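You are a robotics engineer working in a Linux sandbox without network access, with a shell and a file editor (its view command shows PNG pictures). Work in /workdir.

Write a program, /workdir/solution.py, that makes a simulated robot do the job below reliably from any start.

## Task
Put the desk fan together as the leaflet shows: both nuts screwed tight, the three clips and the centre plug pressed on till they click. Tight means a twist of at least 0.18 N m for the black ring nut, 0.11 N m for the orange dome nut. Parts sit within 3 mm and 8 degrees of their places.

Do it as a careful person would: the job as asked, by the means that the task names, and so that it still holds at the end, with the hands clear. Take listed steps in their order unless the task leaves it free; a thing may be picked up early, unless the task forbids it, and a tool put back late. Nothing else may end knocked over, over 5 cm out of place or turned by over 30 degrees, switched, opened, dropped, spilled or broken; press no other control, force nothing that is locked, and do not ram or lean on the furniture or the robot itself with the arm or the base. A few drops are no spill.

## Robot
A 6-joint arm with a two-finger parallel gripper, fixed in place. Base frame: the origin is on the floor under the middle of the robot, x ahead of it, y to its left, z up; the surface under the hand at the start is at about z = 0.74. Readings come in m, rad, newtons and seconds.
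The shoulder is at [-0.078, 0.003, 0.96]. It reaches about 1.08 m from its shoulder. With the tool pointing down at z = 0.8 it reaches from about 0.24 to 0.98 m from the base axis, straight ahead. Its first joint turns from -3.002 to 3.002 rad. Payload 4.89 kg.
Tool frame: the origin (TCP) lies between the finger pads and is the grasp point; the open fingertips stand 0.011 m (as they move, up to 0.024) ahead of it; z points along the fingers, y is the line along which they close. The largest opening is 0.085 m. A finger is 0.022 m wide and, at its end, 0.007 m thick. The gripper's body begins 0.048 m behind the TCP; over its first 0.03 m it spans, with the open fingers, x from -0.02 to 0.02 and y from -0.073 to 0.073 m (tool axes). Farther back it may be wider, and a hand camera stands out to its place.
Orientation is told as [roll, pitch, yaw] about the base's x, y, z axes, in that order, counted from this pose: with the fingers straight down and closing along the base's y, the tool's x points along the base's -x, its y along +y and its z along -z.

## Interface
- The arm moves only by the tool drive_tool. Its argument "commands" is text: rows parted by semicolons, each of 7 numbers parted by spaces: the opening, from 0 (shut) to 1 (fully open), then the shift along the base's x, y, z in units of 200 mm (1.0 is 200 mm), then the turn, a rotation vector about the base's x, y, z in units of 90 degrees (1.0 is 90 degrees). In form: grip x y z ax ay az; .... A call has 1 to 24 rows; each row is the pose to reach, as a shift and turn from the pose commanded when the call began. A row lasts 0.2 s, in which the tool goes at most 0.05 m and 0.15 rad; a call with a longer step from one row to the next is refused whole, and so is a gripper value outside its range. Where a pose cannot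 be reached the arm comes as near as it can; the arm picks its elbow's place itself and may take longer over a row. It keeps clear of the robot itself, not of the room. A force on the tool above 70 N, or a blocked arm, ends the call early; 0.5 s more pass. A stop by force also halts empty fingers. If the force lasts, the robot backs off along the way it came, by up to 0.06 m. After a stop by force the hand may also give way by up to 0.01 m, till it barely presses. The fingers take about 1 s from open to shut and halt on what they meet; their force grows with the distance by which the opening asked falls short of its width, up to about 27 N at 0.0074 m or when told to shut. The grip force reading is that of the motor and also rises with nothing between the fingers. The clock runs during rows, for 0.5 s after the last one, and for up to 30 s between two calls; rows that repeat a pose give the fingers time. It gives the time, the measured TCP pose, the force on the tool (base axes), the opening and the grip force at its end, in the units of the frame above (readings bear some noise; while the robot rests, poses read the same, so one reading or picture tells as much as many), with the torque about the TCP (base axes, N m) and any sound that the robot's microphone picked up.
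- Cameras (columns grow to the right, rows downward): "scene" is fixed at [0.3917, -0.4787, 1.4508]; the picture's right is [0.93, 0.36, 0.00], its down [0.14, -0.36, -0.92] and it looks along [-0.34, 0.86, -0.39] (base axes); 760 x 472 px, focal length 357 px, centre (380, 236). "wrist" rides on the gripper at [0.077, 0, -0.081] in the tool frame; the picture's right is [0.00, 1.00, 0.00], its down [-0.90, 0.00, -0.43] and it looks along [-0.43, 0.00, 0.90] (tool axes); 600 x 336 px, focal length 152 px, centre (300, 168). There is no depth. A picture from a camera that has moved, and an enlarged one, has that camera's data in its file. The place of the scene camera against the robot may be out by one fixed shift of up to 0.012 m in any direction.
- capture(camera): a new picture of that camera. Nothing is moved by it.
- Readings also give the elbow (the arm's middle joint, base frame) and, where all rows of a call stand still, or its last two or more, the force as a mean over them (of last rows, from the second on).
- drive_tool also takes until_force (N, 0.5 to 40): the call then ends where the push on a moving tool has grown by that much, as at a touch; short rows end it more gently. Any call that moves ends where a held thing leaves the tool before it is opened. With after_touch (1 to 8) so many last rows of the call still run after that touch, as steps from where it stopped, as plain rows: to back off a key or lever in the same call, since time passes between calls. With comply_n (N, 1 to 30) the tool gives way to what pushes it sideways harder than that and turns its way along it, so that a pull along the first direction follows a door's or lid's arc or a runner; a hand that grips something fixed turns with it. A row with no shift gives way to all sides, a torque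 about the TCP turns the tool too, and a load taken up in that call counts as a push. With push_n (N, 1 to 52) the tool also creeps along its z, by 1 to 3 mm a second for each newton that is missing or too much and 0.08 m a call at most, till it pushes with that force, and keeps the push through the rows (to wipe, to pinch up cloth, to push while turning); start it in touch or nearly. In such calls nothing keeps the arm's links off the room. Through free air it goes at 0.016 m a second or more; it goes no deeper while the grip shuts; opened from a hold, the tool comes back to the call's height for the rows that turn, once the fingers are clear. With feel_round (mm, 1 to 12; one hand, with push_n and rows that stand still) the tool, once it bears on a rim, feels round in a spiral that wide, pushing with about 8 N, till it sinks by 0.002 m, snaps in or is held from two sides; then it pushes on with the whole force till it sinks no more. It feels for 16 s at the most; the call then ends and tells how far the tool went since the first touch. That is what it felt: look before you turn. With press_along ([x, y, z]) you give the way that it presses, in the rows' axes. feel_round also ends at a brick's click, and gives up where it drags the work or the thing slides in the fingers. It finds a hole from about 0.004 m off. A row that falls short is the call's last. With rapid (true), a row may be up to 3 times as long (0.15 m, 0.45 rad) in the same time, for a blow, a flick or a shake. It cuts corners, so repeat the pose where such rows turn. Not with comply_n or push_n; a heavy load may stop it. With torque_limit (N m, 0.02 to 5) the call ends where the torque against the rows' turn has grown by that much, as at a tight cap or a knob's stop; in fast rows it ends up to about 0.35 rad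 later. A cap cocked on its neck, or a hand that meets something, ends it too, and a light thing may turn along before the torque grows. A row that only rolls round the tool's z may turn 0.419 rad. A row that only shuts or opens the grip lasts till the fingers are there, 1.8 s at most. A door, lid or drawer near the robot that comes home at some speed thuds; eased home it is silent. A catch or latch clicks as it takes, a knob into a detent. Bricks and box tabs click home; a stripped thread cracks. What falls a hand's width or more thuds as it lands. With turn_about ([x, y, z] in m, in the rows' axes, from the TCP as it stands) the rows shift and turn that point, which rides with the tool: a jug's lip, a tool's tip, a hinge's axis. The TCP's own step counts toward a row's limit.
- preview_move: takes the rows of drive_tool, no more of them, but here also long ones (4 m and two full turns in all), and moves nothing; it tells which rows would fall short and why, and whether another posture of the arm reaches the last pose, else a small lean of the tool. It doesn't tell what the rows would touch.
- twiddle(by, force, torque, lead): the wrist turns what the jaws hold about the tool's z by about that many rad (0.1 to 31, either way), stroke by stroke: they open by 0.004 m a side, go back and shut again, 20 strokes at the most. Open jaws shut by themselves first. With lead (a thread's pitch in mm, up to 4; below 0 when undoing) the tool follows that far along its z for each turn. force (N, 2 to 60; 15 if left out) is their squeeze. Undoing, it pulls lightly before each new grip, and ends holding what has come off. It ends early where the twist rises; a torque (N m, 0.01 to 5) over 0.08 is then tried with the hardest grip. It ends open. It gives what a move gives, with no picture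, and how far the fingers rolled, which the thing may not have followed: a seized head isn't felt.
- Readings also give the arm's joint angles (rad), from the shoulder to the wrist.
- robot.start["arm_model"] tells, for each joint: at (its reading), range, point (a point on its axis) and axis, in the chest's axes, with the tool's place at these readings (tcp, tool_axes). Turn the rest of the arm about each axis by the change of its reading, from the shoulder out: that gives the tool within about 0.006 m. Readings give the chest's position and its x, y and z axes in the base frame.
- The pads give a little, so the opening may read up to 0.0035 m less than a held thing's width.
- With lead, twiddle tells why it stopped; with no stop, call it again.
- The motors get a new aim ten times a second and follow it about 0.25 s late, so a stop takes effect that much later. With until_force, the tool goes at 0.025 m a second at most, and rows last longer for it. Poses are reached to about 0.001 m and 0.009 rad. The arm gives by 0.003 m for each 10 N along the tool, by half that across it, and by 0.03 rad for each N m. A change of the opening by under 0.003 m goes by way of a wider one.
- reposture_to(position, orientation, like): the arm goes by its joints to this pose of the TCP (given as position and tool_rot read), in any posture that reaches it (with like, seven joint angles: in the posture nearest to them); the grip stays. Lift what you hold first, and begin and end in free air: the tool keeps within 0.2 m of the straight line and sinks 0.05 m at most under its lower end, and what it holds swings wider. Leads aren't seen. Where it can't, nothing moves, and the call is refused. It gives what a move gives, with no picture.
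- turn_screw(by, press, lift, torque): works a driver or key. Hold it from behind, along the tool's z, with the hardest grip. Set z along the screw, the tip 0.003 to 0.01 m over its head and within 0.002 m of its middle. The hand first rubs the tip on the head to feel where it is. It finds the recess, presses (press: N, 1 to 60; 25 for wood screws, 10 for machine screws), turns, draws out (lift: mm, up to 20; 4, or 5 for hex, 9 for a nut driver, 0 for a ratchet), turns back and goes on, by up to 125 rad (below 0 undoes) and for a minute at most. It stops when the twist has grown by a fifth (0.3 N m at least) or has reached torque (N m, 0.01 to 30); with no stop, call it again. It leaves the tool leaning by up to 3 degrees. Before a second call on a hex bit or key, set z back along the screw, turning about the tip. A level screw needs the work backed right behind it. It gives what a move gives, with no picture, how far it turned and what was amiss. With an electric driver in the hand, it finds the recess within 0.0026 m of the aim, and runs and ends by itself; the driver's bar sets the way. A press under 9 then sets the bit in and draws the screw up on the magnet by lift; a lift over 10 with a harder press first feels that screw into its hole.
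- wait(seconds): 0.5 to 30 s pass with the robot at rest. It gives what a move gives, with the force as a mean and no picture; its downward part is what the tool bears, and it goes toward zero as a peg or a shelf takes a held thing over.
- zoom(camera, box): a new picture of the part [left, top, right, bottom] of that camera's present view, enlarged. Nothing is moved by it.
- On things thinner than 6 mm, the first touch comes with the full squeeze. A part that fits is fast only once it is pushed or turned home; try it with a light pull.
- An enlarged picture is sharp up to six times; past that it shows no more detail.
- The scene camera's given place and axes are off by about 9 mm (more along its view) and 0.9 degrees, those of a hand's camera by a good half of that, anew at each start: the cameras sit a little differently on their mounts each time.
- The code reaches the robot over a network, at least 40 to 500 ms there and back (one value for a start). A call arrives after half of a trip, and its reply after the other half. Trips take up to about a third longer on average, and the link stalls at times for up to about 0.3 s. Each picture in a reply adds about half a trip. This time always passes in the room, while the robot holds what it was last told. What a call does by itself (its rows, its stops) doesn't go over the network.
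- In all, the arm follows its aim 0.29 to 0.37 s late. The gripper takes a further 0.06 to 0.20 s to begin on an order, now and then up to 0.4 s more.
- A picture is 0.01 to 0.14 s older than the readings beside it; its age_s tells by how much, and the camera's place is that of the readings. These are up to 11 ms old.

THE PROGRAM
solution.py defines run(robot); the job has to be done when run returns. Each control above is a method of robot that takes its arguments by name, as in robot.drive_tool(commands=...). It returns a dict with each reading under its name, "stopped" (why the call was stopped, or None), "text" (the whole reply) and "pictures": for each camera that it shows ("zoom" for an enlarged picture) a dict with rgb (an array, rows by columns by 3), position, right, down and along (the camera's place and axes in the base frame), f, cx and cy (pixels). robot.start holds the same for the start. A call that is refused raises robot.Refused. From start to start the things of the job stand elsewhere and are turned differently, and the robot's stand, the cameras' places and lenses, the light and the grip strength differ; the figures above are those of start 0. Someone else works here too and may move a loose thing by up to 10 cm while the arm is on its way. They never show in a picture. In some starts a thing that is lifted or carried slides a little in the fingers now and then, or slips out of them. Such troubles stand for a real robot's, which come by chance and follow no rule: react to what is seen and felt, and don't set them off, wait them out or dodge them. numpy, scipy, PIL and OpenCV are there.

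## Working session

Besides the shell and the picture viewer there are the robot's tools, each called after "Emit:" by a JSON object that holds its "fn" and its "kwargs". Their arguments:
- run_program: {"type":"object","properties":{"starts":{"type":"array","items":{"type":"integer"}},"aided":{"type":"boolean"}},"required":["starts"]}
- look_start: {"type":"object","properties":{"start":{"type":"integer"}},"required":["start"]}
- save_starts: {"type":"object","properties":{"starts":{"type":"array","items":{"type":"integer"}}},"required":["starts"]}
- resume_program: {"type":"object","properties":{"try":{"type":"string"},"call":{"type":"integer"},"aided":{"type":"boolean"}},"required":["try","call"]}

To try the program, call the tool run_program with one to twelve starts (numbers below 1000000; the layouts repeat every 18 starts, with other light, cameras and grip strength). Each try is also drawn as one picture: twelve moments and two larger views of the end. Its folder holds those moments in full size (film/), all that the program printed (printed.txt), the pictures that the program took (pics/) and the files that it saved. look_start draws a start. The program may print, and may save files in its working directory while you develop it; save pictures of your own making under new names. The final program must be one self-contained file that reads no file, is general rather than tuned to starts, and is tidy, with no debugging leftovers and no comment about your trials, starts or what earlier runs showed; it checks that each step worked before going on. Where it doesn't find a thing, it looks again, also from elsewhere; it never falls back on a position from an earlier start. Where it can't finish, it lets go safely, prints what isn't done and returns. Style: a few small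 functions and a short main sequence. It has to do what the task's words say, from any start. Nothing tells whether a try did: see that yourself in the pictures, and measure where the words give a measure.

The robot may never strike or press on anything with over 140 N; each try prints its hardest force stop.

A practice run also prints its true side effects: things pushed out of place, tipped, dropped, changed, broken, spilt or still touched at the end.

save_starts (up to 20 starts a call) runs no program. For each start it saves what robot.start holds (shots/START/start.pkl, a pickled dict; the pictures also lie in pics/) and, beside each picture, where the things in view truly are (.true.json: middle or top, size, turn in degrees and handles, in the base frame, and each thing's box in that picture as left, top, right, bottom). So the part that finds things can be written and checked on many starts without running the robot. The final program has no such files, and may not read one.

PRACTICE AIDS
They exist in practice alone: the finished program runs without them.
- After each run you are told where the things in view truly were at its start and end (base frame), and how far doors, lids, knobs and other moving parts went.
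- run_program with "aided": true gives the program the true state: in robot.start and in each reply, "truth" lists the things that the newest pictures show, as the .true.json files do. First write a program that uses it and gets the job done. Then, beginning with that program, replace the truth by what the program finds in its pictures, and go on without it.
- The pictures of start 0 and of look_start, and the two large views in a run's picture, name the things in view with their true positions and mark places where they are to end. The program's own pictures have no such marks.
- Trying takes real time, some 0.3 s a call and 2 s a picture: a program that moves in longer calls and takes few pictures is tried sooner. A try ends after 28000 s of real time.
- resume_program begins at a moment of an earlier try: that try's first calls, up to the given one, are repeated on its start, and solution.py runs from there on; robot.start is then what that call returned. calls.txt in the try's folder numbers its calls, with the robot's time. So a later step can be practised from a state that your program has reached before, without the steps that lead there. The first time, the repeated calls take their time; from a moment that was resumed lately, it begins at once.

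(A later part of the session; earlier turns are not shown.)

View /tmp/m.png

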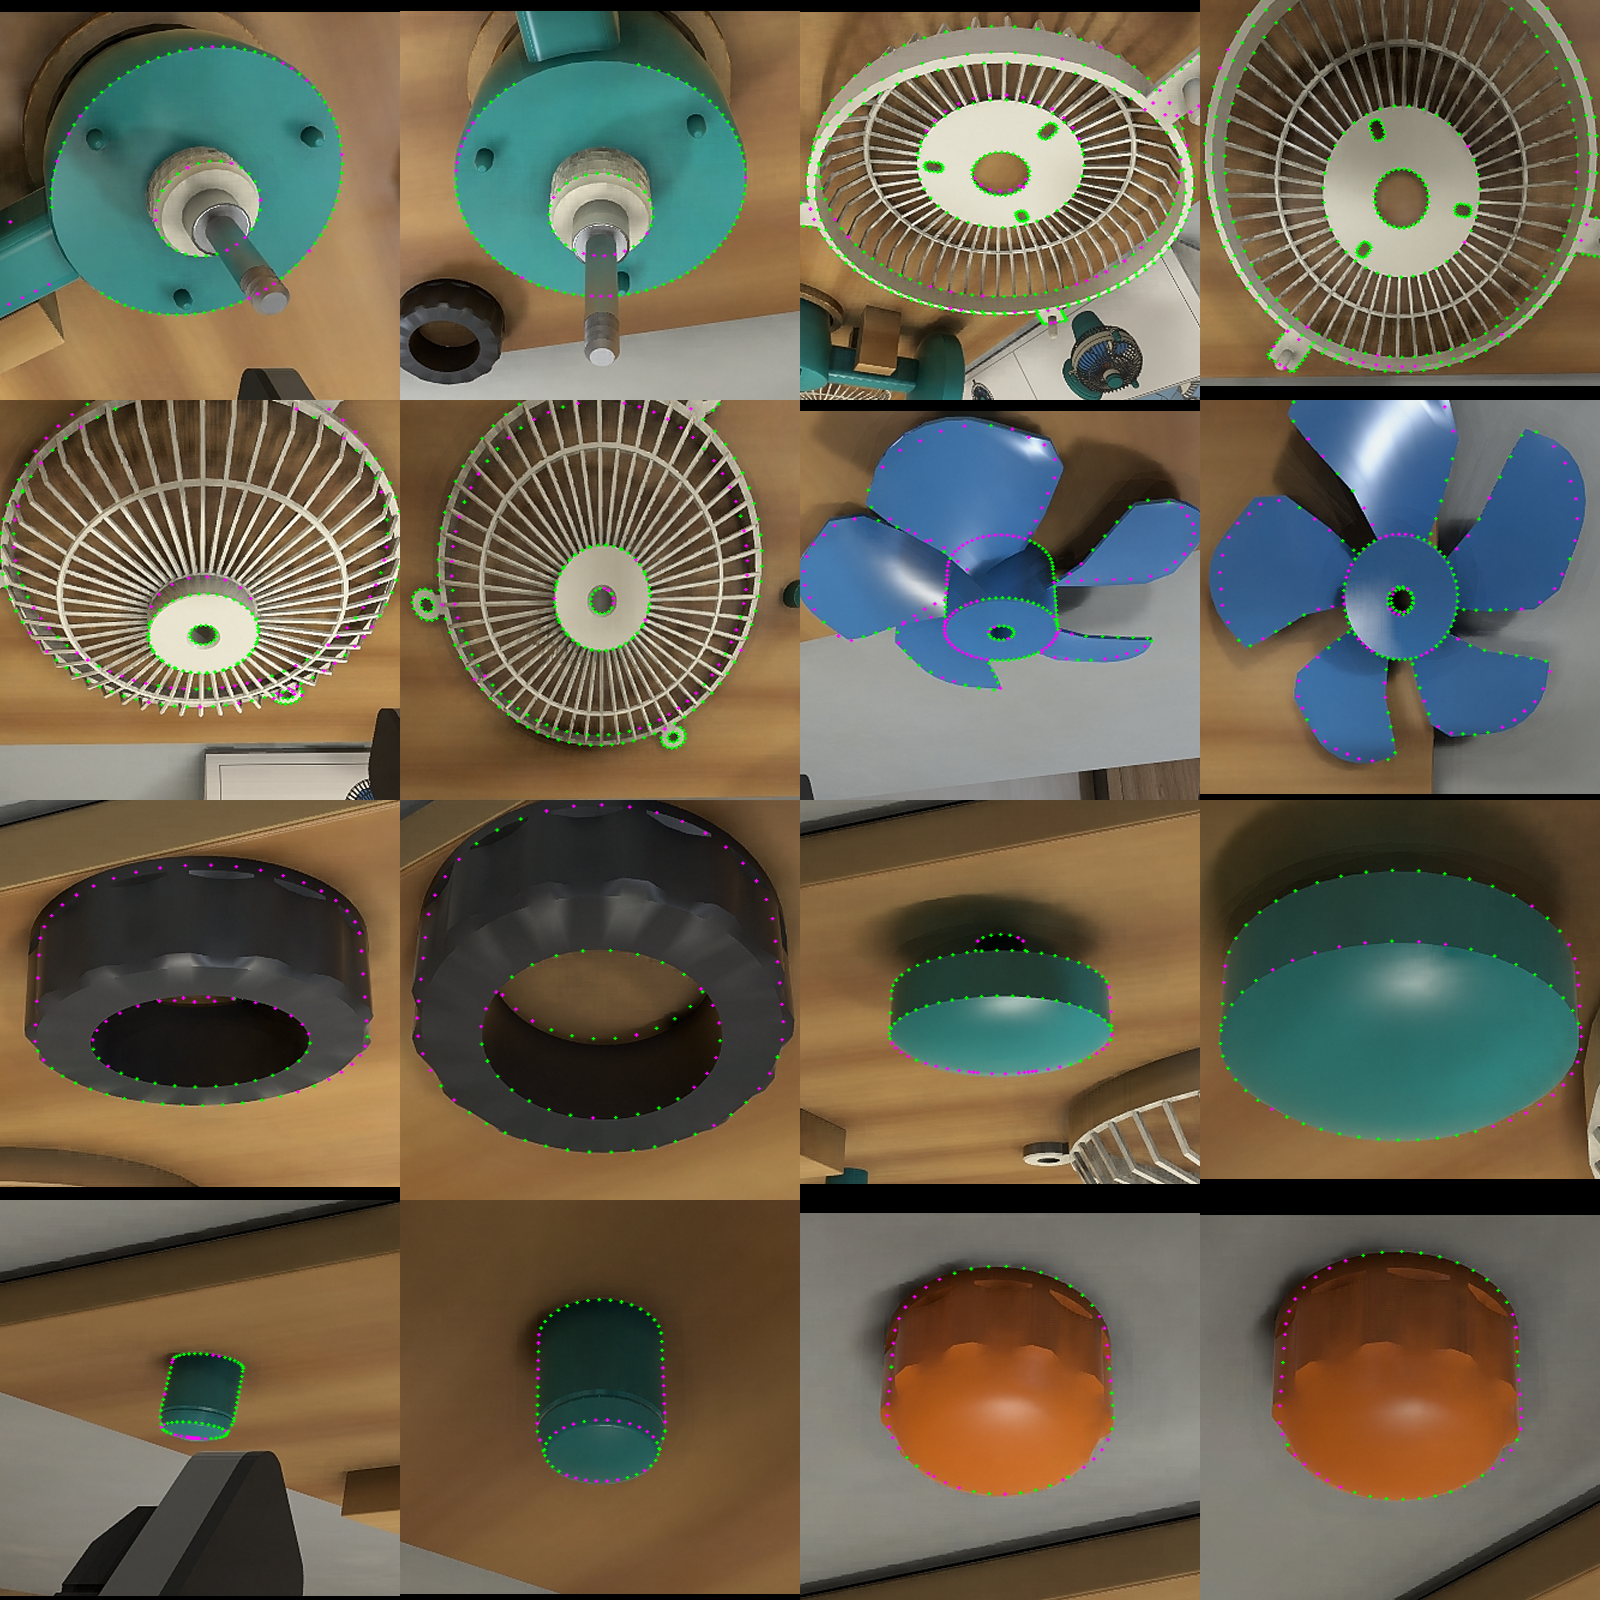

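```bash
cd /workdir && ls -la . dev runs | head -120 && cat dev/base2.py
```

```text
.:
total 40
drwxr-xr-x  7 agent agent 4096 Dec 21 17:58 .
drwxr-xr-x 22 root  root  4096 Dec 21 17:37 ..
drwxr-xr-x  2 agent agent 4096 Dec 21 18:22 dev
drwxr-xr-x  2 agent agent 4096 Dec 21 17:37 pics
drwxr-xr-x 27 agent agent 4096 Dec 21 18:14 runs
drwxr-xr-x 20 agent agent 4096 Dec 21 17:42 shots
-rw-r--r--  1 agent agent 5122 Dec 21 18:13 solution.py
drwxr-xr-x  3 agent agent 4096 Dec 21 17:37 start0

dev:
total 124
drwxr-xr-x 2 agent agent  4096 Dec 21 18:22 .
drwxr-xr-x 7 agent agent  4096 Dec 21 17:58 ..
-rw-r--r-- 1 agent agent  2718 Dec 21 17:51 base.py
-rw-r--r-- 1 agent agent  4069 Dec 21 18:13 base2.py
-rw-r--r-- 1 agent agent   176 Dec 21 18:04 cal7.npy
-rw-r--r-- 1 agent agent   979 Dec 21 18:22 dbg.py
-rw-r--r-- 1 agent agent  1122 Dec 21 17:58 geo1.py
-rw-r--r-- 1 agent agent  1374 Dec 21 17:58 geo2.py
-rw-r--r-- 1 agent agent   746 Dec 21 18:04 geo3.py
-rw-r--r-- 1 agent agent  1128 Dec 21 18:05 geo4.py
-rw-r--r-- 1 agent agent  1765 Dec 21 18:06 geo5.py
-rw-r--r-- 1 agent agent  2482 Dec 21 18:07 geo6.py
-rw-r--r-- 1 agent agent  1295 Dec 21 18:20 geo7.py
-rw-r--r-- 1 agent agent 33716 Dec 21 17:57 layouts.pkl
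-rw-r--r-- 1 agent agent   720 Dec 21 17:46 mont.py
-rw-r--r-- 1 agent agent 16662 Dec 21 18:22 p1_vision.py
-rw-r--r-- 1 agent agent  1127 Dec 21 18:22 t1.py
-rw-r--r-- 1 agent agent  4415 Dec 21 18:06 vis.py

runs:
total 108
drwxr-xr-x 27 agent agent 4096 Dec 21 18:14 .
drwxr-xr-x  7 agent agent 4096 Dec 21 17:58 ..
drwxr-xr-x  4 agent agent 4096 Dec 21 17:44 002_start0
drwxr-xr-x  4 agent agent 4096 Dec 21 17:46 003_start0
drwxr-xr-x  4 agent agent 4096 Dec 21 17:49 004_start0
drwxr-xr-x  4 agent agent 4096 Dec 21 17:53 005_start18
drwxr-xr-x  4 agent agent 4096 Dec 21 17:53 005_start19
drwxr-xr-x  4 agent agent 4096 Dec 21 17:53 005_start20
drwxr-xr-x  4 agent agent 4096 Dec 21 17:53 005_start21
drwxr-xr-x  4 agent agent 4096 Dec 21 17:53 005_start22
drwxr-xr-x  4 agent agent 4096 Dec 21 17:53 005_start23
drwxr-xr-x  4 agent agent 4096 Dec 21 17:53 005_start24
drwxr-xr-x  4 agent agent 4096 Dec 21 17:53 005_start25
drwxr-xr-x  4 agent agent 4096 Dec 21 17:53 005_start26
drwxr-xr-x  4 agent agent 4096 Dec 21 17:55 006_start27
drwxr-xr-x  4 agent agent 4096 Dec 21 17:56 006_start28
drwxr-xr-x  4 agent agent 4096 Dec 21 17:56 006_start29
drwxr-xr-x  4 agent agent 4096 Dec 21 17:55 006_start30
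drwxr-xr-x  4 agent agent 4096 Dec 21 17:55 006_start31
drwxr-xr-x  4 agent agent 4096 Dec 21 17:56 006_start32
drwxr-xr-x  4 agent agent 4096 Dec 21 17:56 006_start33
drwxr-xr-x  4 agent agent 4096 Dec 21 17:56 006_start34
drwxr-xr-x  4 agent agent 4096 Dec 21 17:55 006_start35
drwxr-xr-x  4 agent agent 4096 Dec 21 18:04 007_start0
drwxr-xr-x  4 agent agent 4096 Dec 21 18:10 008_start0
drwxr-xr-x  4 agent agent 4096 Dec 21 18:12 009_start0
drwxr-xr-x  4 agent agent 4096 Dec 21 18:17 010_start0
import numpy as np, cv2, pickle
from scipy.spatial.transform import Rotation as Rot
np.set_printoptions(precision=4,suppress=True,linewidth=200)
R0 = np.diag([-1.0, 1.0, -1.0])
D=np.radians
def rot(v): return Rot.from_rotvec(v).as_matrix()
def Rz(a): return rot([0,0,a])
def wrap(a,p=2*np.pi): return (a+p/2)%p-p/2
def azim(p): 
    d=np.array(p[:2])-[0.06,0]; return np.arctan2(d[1],d[0])-np.arcsin(0.127/max(0.2,np.linalg.norm(d)))
def split(p,R):
    z=-R[:,2]; ax=np.cross([0,0,1],z); n=np.linalg.norm(ax)
    lean=ax/n*np.arctan2(n,z[2]) if n>1e-9 else np.zeros(3)
    Y=rot(-lean)@R@R0
    yaw=np.arctan2(Y[1,0],Y[0,0]); a=azim(p)
    return np.r_[p,lean[:2],a+wrap(yaw-a)]
def join(s): return s[:3],rot([s[3],s[4],0])@Rz(s[5])@R0
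def G(w): return float(np.interp(w,[0,0.0165,0.0431,0.0852],[0,0.2,0.5,1]))
class Arm:
    def __init__(s, robot,g=1.0):
        s.robot=robot; s.g=g
        s.take(robot.start if 'position' in robot.start else robot.wait(seconds=0.5))
    def take(s,r):
        s.last=r; s.p=np.array(r['position']); s.R=Rot.from_euler('xyz', r['tool_rot']).as_matrix() @ R0; return r
    def say(s,tag=''):
        r=s.last; known=('t:','position','tool_rot','wrist_force','torque:','gripper_width','grasp_force','joint','elbow','chest')
        print(tag,'t',r['t'],'p',r['position'],'rot',r['tool_rot'],'F',r['wrist_force'],'T',r['torque'],'w',r['gripper_width'],r['grasp_force'],'|',r['stopped'],'|',' / '.join(l for l in r['text'].split('\n') if not l.startswith(known)))
    def rows(s,P,g,**kw):
        for k in range(0,len(P),24):
            if k: p0,Q0=P[k-1]
            else: p0,Q0=s.p,s.R
            rows=['%.4f '%g+' '.join('%.6f'%x for x in np.r_[(q-p0)/0.2,Rot.from_matrix(Q@Q0.T).as_rotvec()/(np.pi/2)]) for q,Q in P[k:k+24]]
            s.take(s.robot.drive_tool(commands='; '.join(rows),**kw)); s.g=g
            if s.last['stopped']: break
        return s.last
    def path(s,W,g=None,v=0.047,w=0.14,hold=1,**kw):
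        g=s.g if g is None else g; A=split(s.p,s.R); P=[]
        for p,R in W:
            B=split(np.array(p,float),R); d=B-A
            n=max(1,int(np.ceil(max(np.linalg.norm(d[:3])/v,np.linalg.norm(d[3:])*1.05/w))))
            P+=[join(A+d*(i+1)/n) for i in range(n)]; A=B
        return s.rows(P+P[-1:]*hold,g,**kw)
    def go(s,p,R=None,**kw): return s.path([(p,s.R if R is None else R)],**kw)
    def hop(s,p,R,h=0.95,**kw):
        return s.path([([s.p[0],s.p[1],max(h,s.p[2])],s.R),([p[0],p[1],max(h,p[2])],R),(p,R)],**kw)
    def grip(s,g,n=1): return s.rows([(s.p,s.R)]*n,g)
def proj(pic,P):
    d=np.asarray(P,float)-pic['position']; z=d@pic['along']
    return np.stack([pic['cx']+pic['f']*(d@pic['right'])/z, pic['cy']+pic['f']*(d@pic['down'])/z],-1)
CAM=np.array([0.077,0,-0.081]); CR=np.array([0,1.,0]); CD=np.array([-0.9031,0,-0.4294]); CA=np.array([-0.4294,0,0.9031])
def wristcam(p,R): return dict(position=p+R@CAM,right=R@CR,down=R@CD,along=R@CA,f=151.6,cx=300.,cy=168.)
def zoomat(a,P,size):
    c=wristcam(a.p,a.R); u=proj(c,P); z=(np.array(P)-c['position'])@c['along']
    h=min(167,max(28,c['f']*size/2/z)); w=h*600/336
    x=np.clip(u[0],w,600-w); y=np.clip(u[1],h,336-h)
    a.z=a.robot.zoom(camera='wrist',box=[float(x-w),float(y-h),float(x+w),float(y+h)])
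    return a.z['pictures']['zoom']
def E(a): return np.array([np.cos(a),np.sin(a),0])
Z=np.array([0,0,1.]); M=np.array([0.25,0.585,0])
def TIP(w): return float(np.interp(w,[0,0.02,0.043,0.065,0.085],[0.0238,0.0238,0.0221,0.018,0.011]))
def settle(a,p,R,tol=0.0005,n=4):
    for i in range(n):
        e=p-a.p
        if np.linalg.norm(e[:2])<tol and abs(e[2])<2*tol: break
        a.rows([(a.p+0.7*e,a.R)],a.g)
    print('  settle',i,(p-a.p)*1e3)
def pick(a,c,ztip,w,yaw,extra=0.014,h=0.9):
    R=Rz(yaw)@R0; p=np.array([c[0],c[1],ztip+TIP(w)])
    a.hop(p+Z*0.015,R,h=h,g=G(w+extra),hold=0); a.go(p,R,hold=0); settle(a,p,R)
    a.grip(0); a.say('closed'); return a.p-[c[0],c[1],0],a.R
def down(a,dz,v=0.002,**kw):
    a.rows([(a.p-Z*dz*(i+1)/n,a.R) for n in [int(np.ceil(dz/v))] for i in range(n)],a.g,**kw); a.say('down')
```

```bash
cd /workdir && cat dev/p1_vision.py && cat dev/dbg.py && cat dev/t1.py && cat dev/vis.py
```

```text
"""Puts the desk fan together: back guard, ring nut, rotor, dome nut, front guard, three clips, centre plug.

Every part is found by fitting its known shape to the edges in pictures of the wrist camera: where it lies,
in the fingers, and again on the fan, to check the step. Lengths are in metres, shapes in millimetres.
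"""
from collections import namedtuple

import cv2
import numpy as np
from scipy.optimize import least_squares
from scipy.spatial.transform import Rotation

MM = 1e-3
X, Y, Z = np.eye(3)
rad = np.radians

# ---------------------------------------------------------------- geometry


def rot(vector):
    return cv2.Rodrigues(np.asarray(vector, float))[0]


def rotvec(matrix):
    return Rotation.from_matrix(matrix).as_rotvec()


def unit(v):
    return v / np.maximum(np.linalg.norm(v, axis=-1, keepdims=True), 1e-12)


def wrap(angle, period=2 * np.pi):
    return (angle + period / 2) % period - period / 2


def heading(angle):
    return np.stack([np.cos(angle), np.sin(angle), 0 * angle], -1)


def bearing(v):
    return np.arctan2(v[1], v[0])


def between(a, b):
    return np.arccos(np.clip(a @ b, -1, 1))


def swing(a, b):
    """The shortest rotation that takes direction a to direction b."""
    normal = np.cross(a, b)
    return rot(between(a, b) * unit(normal if np.linalg.norm(normal) > 1e-9 else np.cross(a, X + 0.3 * Y)))


class Pose(namedtuple("Pose", "p R")):
    """A position and a rotation. A part has its origin in the middle of its underside and its axis along z."""

    def __matmul__(self, other):
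        return Pose(self.p + self.R @ other.p, self.R @ other.R)

    def inverse(self):
        return Pose(-self.p @ self.R, self.R.T)

    def at(self, points):
        return self.p + points @ self.R.T

    def local(self, points):
        return (points - self.p) @ self.R

    def shifted(self, shift):
        return Pose(self.p + shift, self.R)

    def turned(self, turn, pivot):
        return Pose(pivot + turn @ (self.p - pivot), turn @ self.R)

    @property
    def axis(self):
        return self.R[:, 2]

    @property
    def yaw(self):
        return bearing((swing(self.axis, Z) @ self.R)[:, 0])


def upright(position, yaw=0.0):
    return Pose(np.asarray(position, float), rot(yaw * Z))


# ---------------------------------------------------------------- the shapes of the parts


def outline(corners, step, closed=True, facing=Z):
    """Points, tangents and outward directions along a polygon that has the material on its left."""
    corners = np.asarray(corners, float)
    points, tangents = [], []
    for a, b in zip(corners if closed else corners[:-1], np.roll(corners, -1, 0)):
        count = max(1, round(np.linalg.norm(b - a) / step))
        points += [a + (b - a) * (i + 0.5) / count for i in range(count)]
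        tangents += [unit(b - a)] * count
    return np.stack([np.array(points) * MM, tangents, np.cross(tangents, facing)])


def circle(radius, z, count, x=0.0, span=(0, 360)):
    """Like outline, for a circle; a falling span makes it the edge of a hole."""
    e = heading(rad(span[0] + (span[1] - span[0]) * (np.arange(count) + 0.5) / count))
    sense = np.sign(span[1] - span[0])
    return np.stack([(radius * e + [x, 0, z]) * MM, sense * np.cross(Z, e), sense * e])


def repeated(curves, times):
    return [curve @ rot(2 * np.pi * k / times * Z).T for curve in curves for k in range(times)]


class Shape:
    """Turned solids, each a profile of (radius, height, is a sharp corner), and further drawn edges."""

    def __init__(self, colour, radius, height, solids=(), curves=(), symmetry=0, step=2.0):
        self.colour, self.symmetry, self.step = colour, symmetry, step * MM
        self.radius, self.height, self.middle = radius * MM, height * MM, height * MM / 2 * Z
        self.solids = [np.array(solid, float) * [MM, MM, 1] for solid in solids]
        self.curves = np.concatenate(curves, 1) if curves else np.zeros((3, 0, 3))
        self.section = np.zeros((4 * 90, 4 * 110), np.uint8)
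        for solid in solids:
            cv2.fillPoly(self.section, [np.round(4 * np.array(solid)[:, :2]).astype(np.int32) + [0, 4]], 1)
        self.section = cv2.erode(self.section, np.ones((3, 3), np.uint8))

    def holds(self, points):
        column = np.minimum(np.hypot(points[..., 0], points[..., 1]) * 4000 + 0.5, self.section.shape[1] - 1)
        row = np.clip(points[..., 2] * 4000 + 4.5, 0, self.section.shape[0] - 1)
        return self.section[row.astype(int), column.astype(int)] > 0

    def turned_edges(self, solid, eye):
        """The corners and side lines of one solid that show from the eye; yields (curve, is silhouette)."""
        side = np.roll(solid[:, :2], -1, 0) - solid[:, :2]
        normal = unit(side[:, ::-1] * [1, -1])
        for i, (r, z, sharp) in enumerate(solid):
            if r == 0:
                continue
            e = heading(np.linspace(0, 2 * np.pi, max(16, int(2 * np.pi * r / self.step)), endpoint=False))
            before, after = (n[0] * (e @ eye - r) + n[1] * (eye[2] - z) > 0 for n in normal[[i - 1, i]])
            out = normal[i - 1] + normal[i]
            corner = np.stack([r * e + z * Z, e[:, [1, 0, 2]] * [-1, 1, 0], out[0] * e + out[1] * Z])
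            if side[i - 1] @ normal[i] < 0 or side[i] @ normal[i - 1] < 0:
                yield corner[:, before != after], True
            if sharp:
                yield corner[:, before & after], False
            count = int(np.linalg.norm(side[i]) / self.step + 0.4)
            cosine = (r - normal[i, 1] * (eye[2] - z) / max(normal[i, 0], 1e-6)) / (np.hypot(*eye[:2]) + 1e-9)
            if normal[i, 0] > 0.2 and count and abs(cosine) < 1:
                for e in heading(bearing(eye) + np.arccos(cosine) * np.array([1, -1])):
                    along = side[i, 0] * e + side[i, 1] * Z
                    points = r * e + z * Z + np.outer((np.arange(count) + 0.5) / count, along)
                    yield np.stack(np.broadcast_arrays(points, unit(along), normal[i, 0] * e + normal[i, 1] * Z)), True

    def edges(self, eye):
        """Points, tangents, outward directions and silhouette flags of all that the part does not hide itself."""
        found = [(self.curves, True)] + [edge for solid in self.solids for edge in self.turned_edges(solid, eye)]
        curve = np.concatenate([c for c, _ in found], 1)
        silhouette = np.concatenate([np.full(c.shape[1], flag) for c, flag in found])
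        march = np.arange(1.0, min(2200 * self.radius, 80), 1.5)[:, None, None] * MM
        seen = ~self.holds(curve[0] + march * unit(eye - curve[0])).any(0)
        return (*curve[:, seen], silhouette[seen])


def blade():
    polar = np.array([(22, 28, 3), (32, 30, 2), (50, 33, 3), (57, 38, 4.5), (64, 51, 7), (66.5, 62, 9.5), (66, 76, 13),
                      (61, 88, 17), (44, 84, 17.5), (32, 78, 18), (22, 76, 17)])
    corners = polar[:, :1] * heading(rad(polar[:, 1] - 58)) + polar[:, 2:] * Z
    return outline(corners, 6, closed=False, facing=unit(Z - 0.5 * Y))


SLOT = [(31, 3.1, 3), (37, 3.1, 3), (38.5, 1.6, 3), (38.5, -1.6, 3), (37, -3.1, 3), (31, -3.1, 3), (29.5, -1.6, 3),
        (29.5, 1.6, 3)]
TAB = [(87, -8.1, 40), (104.5, -8.1, 40), (104.5, 8.1, 40), (87, 8.1, 40)]
SHAPES = {
    "motor": Shape("teal", 41, 12, symmetry=1, curves=[
        circle(41, 0, 80, span=(22, 338)), circle(14.05, 12, 30, span=(360, 0)),
        outline([(50, -13, -13), (95, -13, -13)], 5, False), outline([(95, 13, -13), (50, 13, -13)], 5, False)]),
    "back guard": Shape("white", 85.5, 40, symmetry=3, step=7, solids=[
        [(14.65, 0, 0), (42, 0, 0), (42, 3, 1), (14.65, 3, 1)],
        [(82.3, 28, 0), (85.4, 28, 0), (85.4, 40, 1), (82.3, 40, 1)]],
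        curves=[circle(14.65, 3, 16, span=(360, 0))] + repeated([outline(SLOT, 2), outline(TAB, 3, False)], 3)),
    "front guard": Shape("white", 85.5, 44, symmetry=3, step=7, solids=[
        [(82.4, 0, 0), (85.5, 0, 0), (85.5, 10, 0), (82.4, 10, 0)],
        [(0, 33, 0), (21.4, 33, 0), (21.4, 43.1, 0), (0, 43.1, 0)]],
        curves=[circle(21.4, 43.1, 40), circle(5.2, 42.5, 16, span=(360, 0))]
        + repeated([circle(8, 4, 12, 96.5, (-130, 130)), circle(3.6, 4, 8, 96.5, (360, 0))], 3)),
    "rotor": Shape("blue", 67, 26, symmetry=5, step=2, curves=repeated([blade()], 5), solids=[
        [(4.25, 0, 1), (18.9, 0, 0), (18.9, 25.6, 1), (4.25, 26, 1)]]),
    "ring nut": Shape("black", 22, 14, step=3, solids=[
        [(14.35, 0, 1), (21.8, 0, 0), (21.8, 13.7, 0), (14.35, 13.7, 1)]]),
    "dome nut": Shape("orange", 13.6, 17, step=2, solids=[
        [(0, 12, 0), (4.3, 12, 0), (4.3, 0, 1), (13.3, 0, 0), (13.5, 11.8, 0), (11.5, 13.8, 0), (6, 16.2, 0),
         (0, 17, 0)]]),
    "clip": Shape("teal", 7, 16, step=1.2, solids=[
        [(0, 12, 0), (3.2, 12, 0), (3.2, 0, 1), (7, 0, 0), (7.1, 11.6, 0), (6.3, 14.4, 1), (0, 16, 0)]]),
    "plug": Shape("teal", 19.5, 22, step=2.5, solids=[
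        [(0, 0, 0), (4.5, 0, 0), (5, 10, 0), (19.5, 10, 0), (19.5, 18, 1), (12, 20.6, 0), (0, 22, 0)]]),
}

# ---------------------------------------------------------------- pictures

DOWN = np.diag([-1.0, 1.0, -1.0])
CAMERA = Pose(np.array([0.077, 0, -0.0814]), np.array([[0, 1, 0], [-0.9027, 0, -0.4303], [-0.4303, 0, 0.9027]]).T)


def fingertip(width):
    """How far the fingertips stand ahead of the TCP."""
    return np.interp(width, [0.02, 0.043, 0.065, 0.085], [0.0238, 0.0221, 0.018, 0.011])


class View:
    """A picture and its camera. mount corrects how the camera sits; balance evens out the colour cast."""

    def __init__(self, picture, mount=np.zeros(6), balance=np.zeros(3), width=None):
        self.given = Pose(np.array(picture["position"]), np.array([picture[k] for k in ("right", "down", "along")]).T)
        self.tool, self.width = self.given @ CAMERA.inverse(), width
        self.f, self.centre = picture["f"], np.array([picture["cx"], picture["cy"]]) - 0.5
        self.rgb, self.balance, self.maps = picture["rgb"].astype(np.float32), balance, {}
        self.remount(mount)

    def remount(self, mount):
        self.camera = self.given @ Pose(mount[:3], rot(mount[3:]))

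    def project(self, points):
        q = self.camera.local(points)
        return self.centre + self.f * q[..., :2] / np.maximum(q[..., 2:], 1e-3)

    def shows(self, points, margin=3):
        """Whether points are in the picture and not behind the fingers."""
        u = self.project(points)
        seen = ((u > margin) & (u < np.array(self.rgb.shape[1::-1]) - margin)).all(-1)
        if self.width is None:
            return seen
        q, eye, tip = self.tool.local(points), self.tool.local(self.camera.p), fingertip(self.width)
        for x in (0.012, 0.0, -0.012):
            share = (x - eye[0]) / np.minimum(q[..., 0] - eye[0], -1e-6)
            gap = np.abs(eye[1] + share * (q[..., 1] - eye[1])) - self.width / 2
            back = tip - eye[2] - share * (q[..., 2] - eye[2])
            finger = (back > -MM) & (gap > 0.3 * MM) & (gap < 0.016) | (back > 0.026) & (gap > 0) | (back > 0.065)
            seen &= ~(finger & (share < 1))
        return seen

    def map(self, colour, blur):
        """How much each pixel has the colour, in units of a clear difference; for None, the picture itself."""
        key = colour, round(2 * np.log2(blur))
        if key not in self.maps:
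            image = cv2.GaussianBlur(self.rgb, (0, 0), 2 ** (key[1] / 2))
            r, g, b = np.moveaxis(np.log(image + 12) - self.balance, 2, 0).astype(np.float32)
            self.maps[key] = {
                None: lambda: 14 * np.sqrt(image + 12),
                "teal": lambda: np.clip(np.minimum(g, b) - r - 2 * np.maximum(b - g - 0.1, 0), 0, 0.35) / 0.15,
                "blue": lambda: np.clip(np.minimum(b - g, 0.6 * (b - r)), 0.03, 0.25) / 0.1,
                "orange": lambda: np.clip(np.minimum(r - g, 0.7 * (r - b)), 0.15, 0.8) / 0.12,
                "white": lambda: np.minimum(np.minimum(r, g), b) / 0.25,
                "black": lambda: -np.maximum(np.maximum(r, g), b) / 0.35}[colour]()
        return self.maps[key]

    def sample(self, image, pixels):
        pixels = pixels.astype(np.float32)
        return cv2.remap(image, pixels[..., 0], pixels[..., 1], cv2.INTER_LINEAR, borderMode=cv2.BORDER_REPLICATE)


Edges = namedtuple("Edges", "view points normals pixels strength")


def find_edges(view, shape, pose, reach):
    """Looks for each edge of a shape within reach of where the pose puts it. No reach means a close look."""
    points, tangents, outward, silhouette = shape.edges(pose.local(view.camera.p))
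    keep = view.shows(pose.at(points)) & (silhouette | (not reach))
    points, tangents, outward, silhouette = points[keep], tangents[keep], outward[keep], silhouette[keep]
    if len(points) < 8:
        return None
    u = view.project(pose.at(points))
    normals = unit((view.project(pose.at(points + 1e-4 * tangents)) - u)[:, ::-1] * [1, -1])
    normals *= np.sign(((view.project(pose.at(points + 1e-4 * outward)) - u) * normals).sum(1))[:, None]
    step = max(0.5, reach * view.f / view.camera.local(pose.p)[2] / 7)
    offsets = step * np.arange(-10, 11)
    line = u[:, None] + offsets[:, None] * normals[:, None]
    level = view.sample(view.map(shape.colour, max(0.8, 0.6 * step)), line)
    if reach:
        response = np.maximum(level[:, 2:-4] - level[:, 4:-2], 0) * 1.5
    else:
        colours = view.sample(view.map(None, 0.7), line)
        response = np.linalg.norm(colours[:, 2:-4] - colours[:, 4:-2], axis=2) / 5
        response *= np.where(silhouette[:, None], np.clip(level[:, :-6] - level[:, 6:] + 0.3, 0.05, 1), 1)
    rows, offsets = np.arange(len(u)), offsets[3:-3]
    best = np.argmax((np.sqrt(response) * np.exp(-0.25 * (offsets / offsets[-1]) ** 2))[:, 1:-1], 1) + 1
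    a, b, c = (response[rows, best + k] for k in (-1, 0, 1))
    offset = offsets[best] + step * np.clip(0.5 * (a - c) / np.minimum(a - 2 * b + c, -1e-6), -1, 1)
    return Edges(view, points, normals, u + offset[:, None] * normals, np.clip(1.5 * b - 0.4, 0, 1) * (b >= a) * (b >= c))


def misses(edges, pose):
    return ((edges.view.project(pose.at(edges.points)) - edges.pixels) * edges.normals).sum(1)


def agreement(edges, pose):
    """The share of a shape's edges that the picture shows where the pose puts them."""
    return 0.0 if edges is None else np.mean(edges.strength / (1 + (misses(edges, pose) / 1.5) ** 4))


def refine(views, shape, guess, spread, reaches):
    """Pulls a guessed pose onto the edges. spread is a 6 x 6 covariance: how far it may shift and turn."""
    pose, stiffness = guess, np.linalg.inv(spread)
    for reach in reaches:
        found = [e for e in (find_edges(view, shape, pose, reach) for view in views) if e]
        for narrowing in (1.0, 0.6, 0.4):
            middle = pose.at(shape.middle)
            hessian = stiffness.copy()
            gradient = stiffness @ np.r_[middle - guess.at(shape.middle), cv2.Rodrigues(pose.R @ guess.R.T)[0][:, 0]]
            for edges in found:
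                view, points, miss = edges.view, pose.at(edges.points), misses(edges, pose)
                q = view.camera.local(points)
                pull = np.c_[edges.normals, -(edges.normals * q[:, :2]).sum(1) / q[:, 2]] @ view.camera.R.T
                jacobian = np.c_[pull, np.cross(points - middle, pull)] * view.f / q[:, 2:]
                scale = narrowing * max(2.0, 0.6 * reach * view.f / q[:, 2].mean())
                weight = edges.strength / (scale ** 2 + miss ** 2)
                hessian += jacobian.T @ (weight[:, None] * jacobian)
                gradient += jacobian.T @ (weight * miss)
            change = -np.linalg.solve(hessian, gradient)
            pose = pose.turned(rot(change[3:]), middle).shifted(change[:3])
    return pose


Fit = namedtuple("Fit", "score pose")


def score(views, shape, pose):
    return [agreement(find_edges(view, shape, pose, 0), pose) for view in views]


def fit(views, shape, guesses, spread, reach):
    """The best of the guesses after refining. Its score is that of the picture that agrees least."""
    fits = []
    for guess in guesses:
        pose = refine(views, shape, guess, spread, (reach, reach / 2, reach / 4, 0, 0))
        fits.append((score(views, shape, pose), pose))
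    scores, pose = max(fits, key=lambda f: sum(f[0]))
    pose = refine(views, shape, pose, spread, (0, 0))
    return Fit(min(score(views, shape, pose)), pose)


def spread_of(shifts, turns, axes=np.eye(3)):
    """A covariance from deviations along (mm) and about (degrees) three axes."""
    frame = np.kron(np.eye(2), axes)
    return frame @ np.diag(np.r_[np.ones(3) * shifts * MM, rad(np.ones(3) * turns)] ** 2) @ frame.T
import sys,time,pickle,glob; sys.path.insert(0,'/workdir/dev')
from p1_vision import *
import vis
from vis import save,pics
np.set_printoptions(precision=2,suppress=True,linewidth=200)
def overlay(view,shape,pose,k=1.0,crop=None):
    im=cv2.resize(view.rgb.astype(np.uint8),None,fx=k,fy=k,interpolation=cv2.INTER_CUBIC)
    e=find_edges(view,shape,pose,0)
    if e:
        q=e.strength/(1+(misses(e,pose)/1.5)**4)
        for u,s in zip(view.project(pose.at(e.points)),q):
            cv2.circle(im,tuple(int(x) for x in np.round(((u+.5)*k-.5)*8)),9,(0,255,0) if s>0.5 else (255,0,255),-1,cv2.LINE_AA,3)
    if crop:
        c=(view.project(pose.at(shape.middle))*k).astype(int); im=np.pad(im,((crop,crop),(crop,crop),(0,0)))
        c=np.clip(c,0,np.array(im.shape[1::-1])-2*crop); im=im[c[1]:c[1]+2*crop,c[0]:c[0]+2*crop]
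    return im
def show(pose): return f'p{(pose.p*1e3).round(2)} tilt{np.degrees(rotvec(swing(Z,pose.axis)))[:2].round(1)} yaw{np.degrees(pose.yaw):.1f}'
from dbg import *
L=pickle.load(open('/workdir/runs/007_start0/log.pkl','rb')); cal=np.load('/workdir/dev/cal7.npy')
T={'motor':('motor',(.25,.585,.814),90),'back':('back guard',(.03516,.66978,.752),50.2),'front':('front guard',(.46626,.64581,.752),.5),'rotor':('rotor',(-.17581,.54612,.752),58),'ring':('ring nut',(.16728,.48293,.752),0),'plug':('plug',(.52026,.49259,.752),0),'clip':('clip',(.63228,.49169,.752),0),'dome':('dome nut',(.49706,.41694,.74),0)}
P=pics('004'); extra={'back':[19],'front':[43],'rotor':[27],'ring':[36,38],'plug':[59,62],'clip':[67,69],'dome':[52,54],'motor':[]}
ims=[]
for k,(n,p,y) in T.items():
    V=[View(q,cal) for q in L[k][:4]+[P[i] for i in extra[k]]]; S=SHAPES[n]; g=upright(p,rad(y)).shifted(np.array([2,-1,1])*MM)
    t=time.time(); f=fit(V,S,[g],spread_of(10,20),0.005); print(k,round(time.time()-t,2),show(f.pose.shifted(-np.array(p))),np.array(score(V,S,f.pose)))
    for v in V: 
        h=fit([v],S,[g],spread_of(10,20),0.005); print('     ',round(h.score,2),show(h.pose.shifted(-np.array(p))))
    ims+=[overlay(V[1],S,f.pose,1.2,200),overlay(V[-1],S,f.pose,1.2,200)]
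save(ims,4)
import json,glob,numpy as np,cv2
from scipy.spatial.transform import Rotation as Rot
from scipy.optimize import least_squares
def rot(v): return Rot.from_rotvec(v).as_matrix()
def load(f):
    d=json.load(open(f[:-4]+'.json')); d={k:np.array(v) if isinstance(v,list) else v for k,v in d.items()}
    d['rgb']=cv2.imread(f)[:,:,::-1].copy(); return d
def pics(run,kind='zoom'): return {int(f.split('/')[-1][:3]):load(f) for f in sorted(glob.glob(glob.glob(f'/workdir/runs/{run}*')[0]+f'/pics/*{kind}.png'))}
def axes(p): return np.array([p['right'],p['down'],p['along']])
def proj(p,P,cal=np.zeros(6)):
    q=((np.asarray(P)-p['position'])@axes(p).T-cal[:3])@rot(cal[3:])
    return np.stack([p['cx']+p['f']*q[...,0]/q[...,2],p['cy']+p['f']*q[...,1]/q[...,2]],-1)-0.5
def ray(p,u,cal=np.zeros(6)):
    u=np.asarray(u,float)+0.5
    q=np.stack([(u[...,0]-p['cx'])/p['f'],(u[...,1]-p['cy'])/p['f'],np.ones(u.shape[:-1])],-1)
    return p['position']+cal[:3]@axes(p), q@rot(cal[3:]).T@axes(p)
def onplane(p,u,z,cal=np.zeros(6)):
    o,d=ray(p,u,cal); return o+d*((z-o[2])/d[...,2])[...,None]
def tri(obs,cal=np.zeros(6)):
    A=0;b=0
    for p,u in obs:
        o,d=ray(p,u,cal); d=d/np.linalg.norm(d); M=np.eye(3)-np.outer(d,d); A=A+M;b=b+M@o
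    return np.linalg.solve(A,b)
def circle(c,r,a0=0,a1=360,n=72):
    a=np.radians(np.linspace(a0,a1,n)); return np.asarray(c)+r*np.stack([np.cos(a),np.sin(a),0*a],-1)
def draw(p,curves,cal=np.zeros(6),k=2):
    im=cv2.resize(p['rgb'],None,fx=k,fy=k,interpolation=cv2.INTER_CUBIC)
    for C in curves:
        for u in proj(p,np.atleast_2d(C),cal):
            if np.all(np.abs(u)<5000): cv2.circle(im,tuple(int(x) for x in np.round(((u+.5)*k-.5)*8)),8,(255,0,255),-1,cv2.LINE_AA,3)
    return im
def save(ims,cols,f='/tmp/m.png'):
    ims=list(ims); h=max(i.shape[0] for i in ims); w=max(i.shape[1] for i in ims)
    ims=[np.pad(i,((0,h-i.shape[0]),(0,w-i.shape[1]),(0,0))) for i in ims]
    while len(ims)%cols: ims.append(0*ims[0])
    cv2.imwrite(f,np.vstack([np.hstack(ims[i:i+cols]) for i in range(0,len(ims),cols)])[:,:,::-1])
def edges(p,U,N,rng):
    im=p.setdefault('sm',cv2.GaussianBlur(p['rgb'].astype(np.float32),(0,0),0.7))
    s=np.arange(-rng-1,rng+1.01,0.5); X=(U[:,None]+s[None,:,None]*N[:,None]).astype(np.float32)
    v=cv2.remap(im,X[...,0],X[...,1],cv2.INTER_LINEAR,borderMode=cv2.BORDER_REPLICATE)
    g=np.linalg.norm(v[:,2:]-v[:,:-2],axis=2); s=s[1:-1]
    i=np.clip(np.argmax(g,1),1,len(s)-2); k=np.arange(len(U)); a,b,c=g[k,i-1],g[k,i],g[k,i+1]
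    off=s[i]+0.25*(a-c)/np.minimum(a-2*b+c,-1e-6)
    ok=(b>4)&(b>=a)&(b>=c)&(U[:,0]>3)&(U[:,0]<596)&(U[:,1]>3)&(U[:,1]<332)
    return U+N*off[:,None],ok
def efit(model,x0,ranges=(8,4,3,2),prior=None):
    """model(x)-> list of (pic,curve,cal)"""
    x=np.array(x0,float)
    for rng in ranges:
        obs=[]
        for p,C,cal in model(x):
            U=proj(p,C,cal); T=np.gradient(U,axis=0); N=np.stack([T[:,1],-T[:,0]],1); N/=np.linalg.norm(N,axis=1)[:,None]
            obs.append((*edges(p,U,N,rng),N))
        def res(x):
            r=[((proj(p,C,cal)-E)*N).sum(1)[ok] for (p,C,cal),(E,ok,N) in zip(model(x),obs)]
            return np.concatenate(r+([prior(x)] if prior else []))
        s=least_squares(res,x,loss='cauchy',f_scale=rng/5,x_scale='jac',max_nfev=30); x=s.x
    print('n',len(s.fun),'med',np.median(np.abs(s.fun)).round(3))
    return x
def rzmap(views,c,rs,zs,cal,n=48):
    a=np.linspace(0,2*np.pi,n,endpoint=False); e=np.stack([np.cos(a),np.sin(a),0*a],-1); t=np.stack([-np.sin(a),np.cos(a),0*a],-1)
    X=np.array([c[0],c[1],0])+rs[None,:,None,None]*e+zs[:,None,None,None]*np.array([0,0,1.]); E=0
    for p in views:
        im=cv2.GaussianBlur(np.sqrt(p['rgb'].astype(np.float32))*16,(0,0),0.8)
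        U=proj(p,X,cal); T=proj(p,X+1e-4*t,cal)-U; N=np.stack([T[...,1],-T[...,0]],-1); N/=np.linalg.norm(N,axis=-1,keepdims=True)
        def S(V):
            V=V.reshape(len(zs),-1,2).astype(np.float32); return cv2.remap(im,V[...,0],V[...,1],cv2.INTER_LINEAR,borderMode=cv2.BORDER_REPLICATE)
        g=np.linalg.norm(S(U+.7*N)-S(U-.7*N),axis=-1).reshape(len(zs),len(rs),n)
        E=E+np.minimum(g,12).mean(-1)
    return E/len(views)
def peaks(E,rs,zs,k=8,w=7):
    from scipy.ndimage import maximum_filter
    i,j=np.nonzero(E==maximum_filter(E,w)); o=np.argsort(-E[i,j])[:k]
    return ' '.join(f'(r{rs[j[q]]*1e3:.1f} z{zs[i[q]]*1e3:.1f} {E[i[q],j[q]]:.1f})' for q in o)
```

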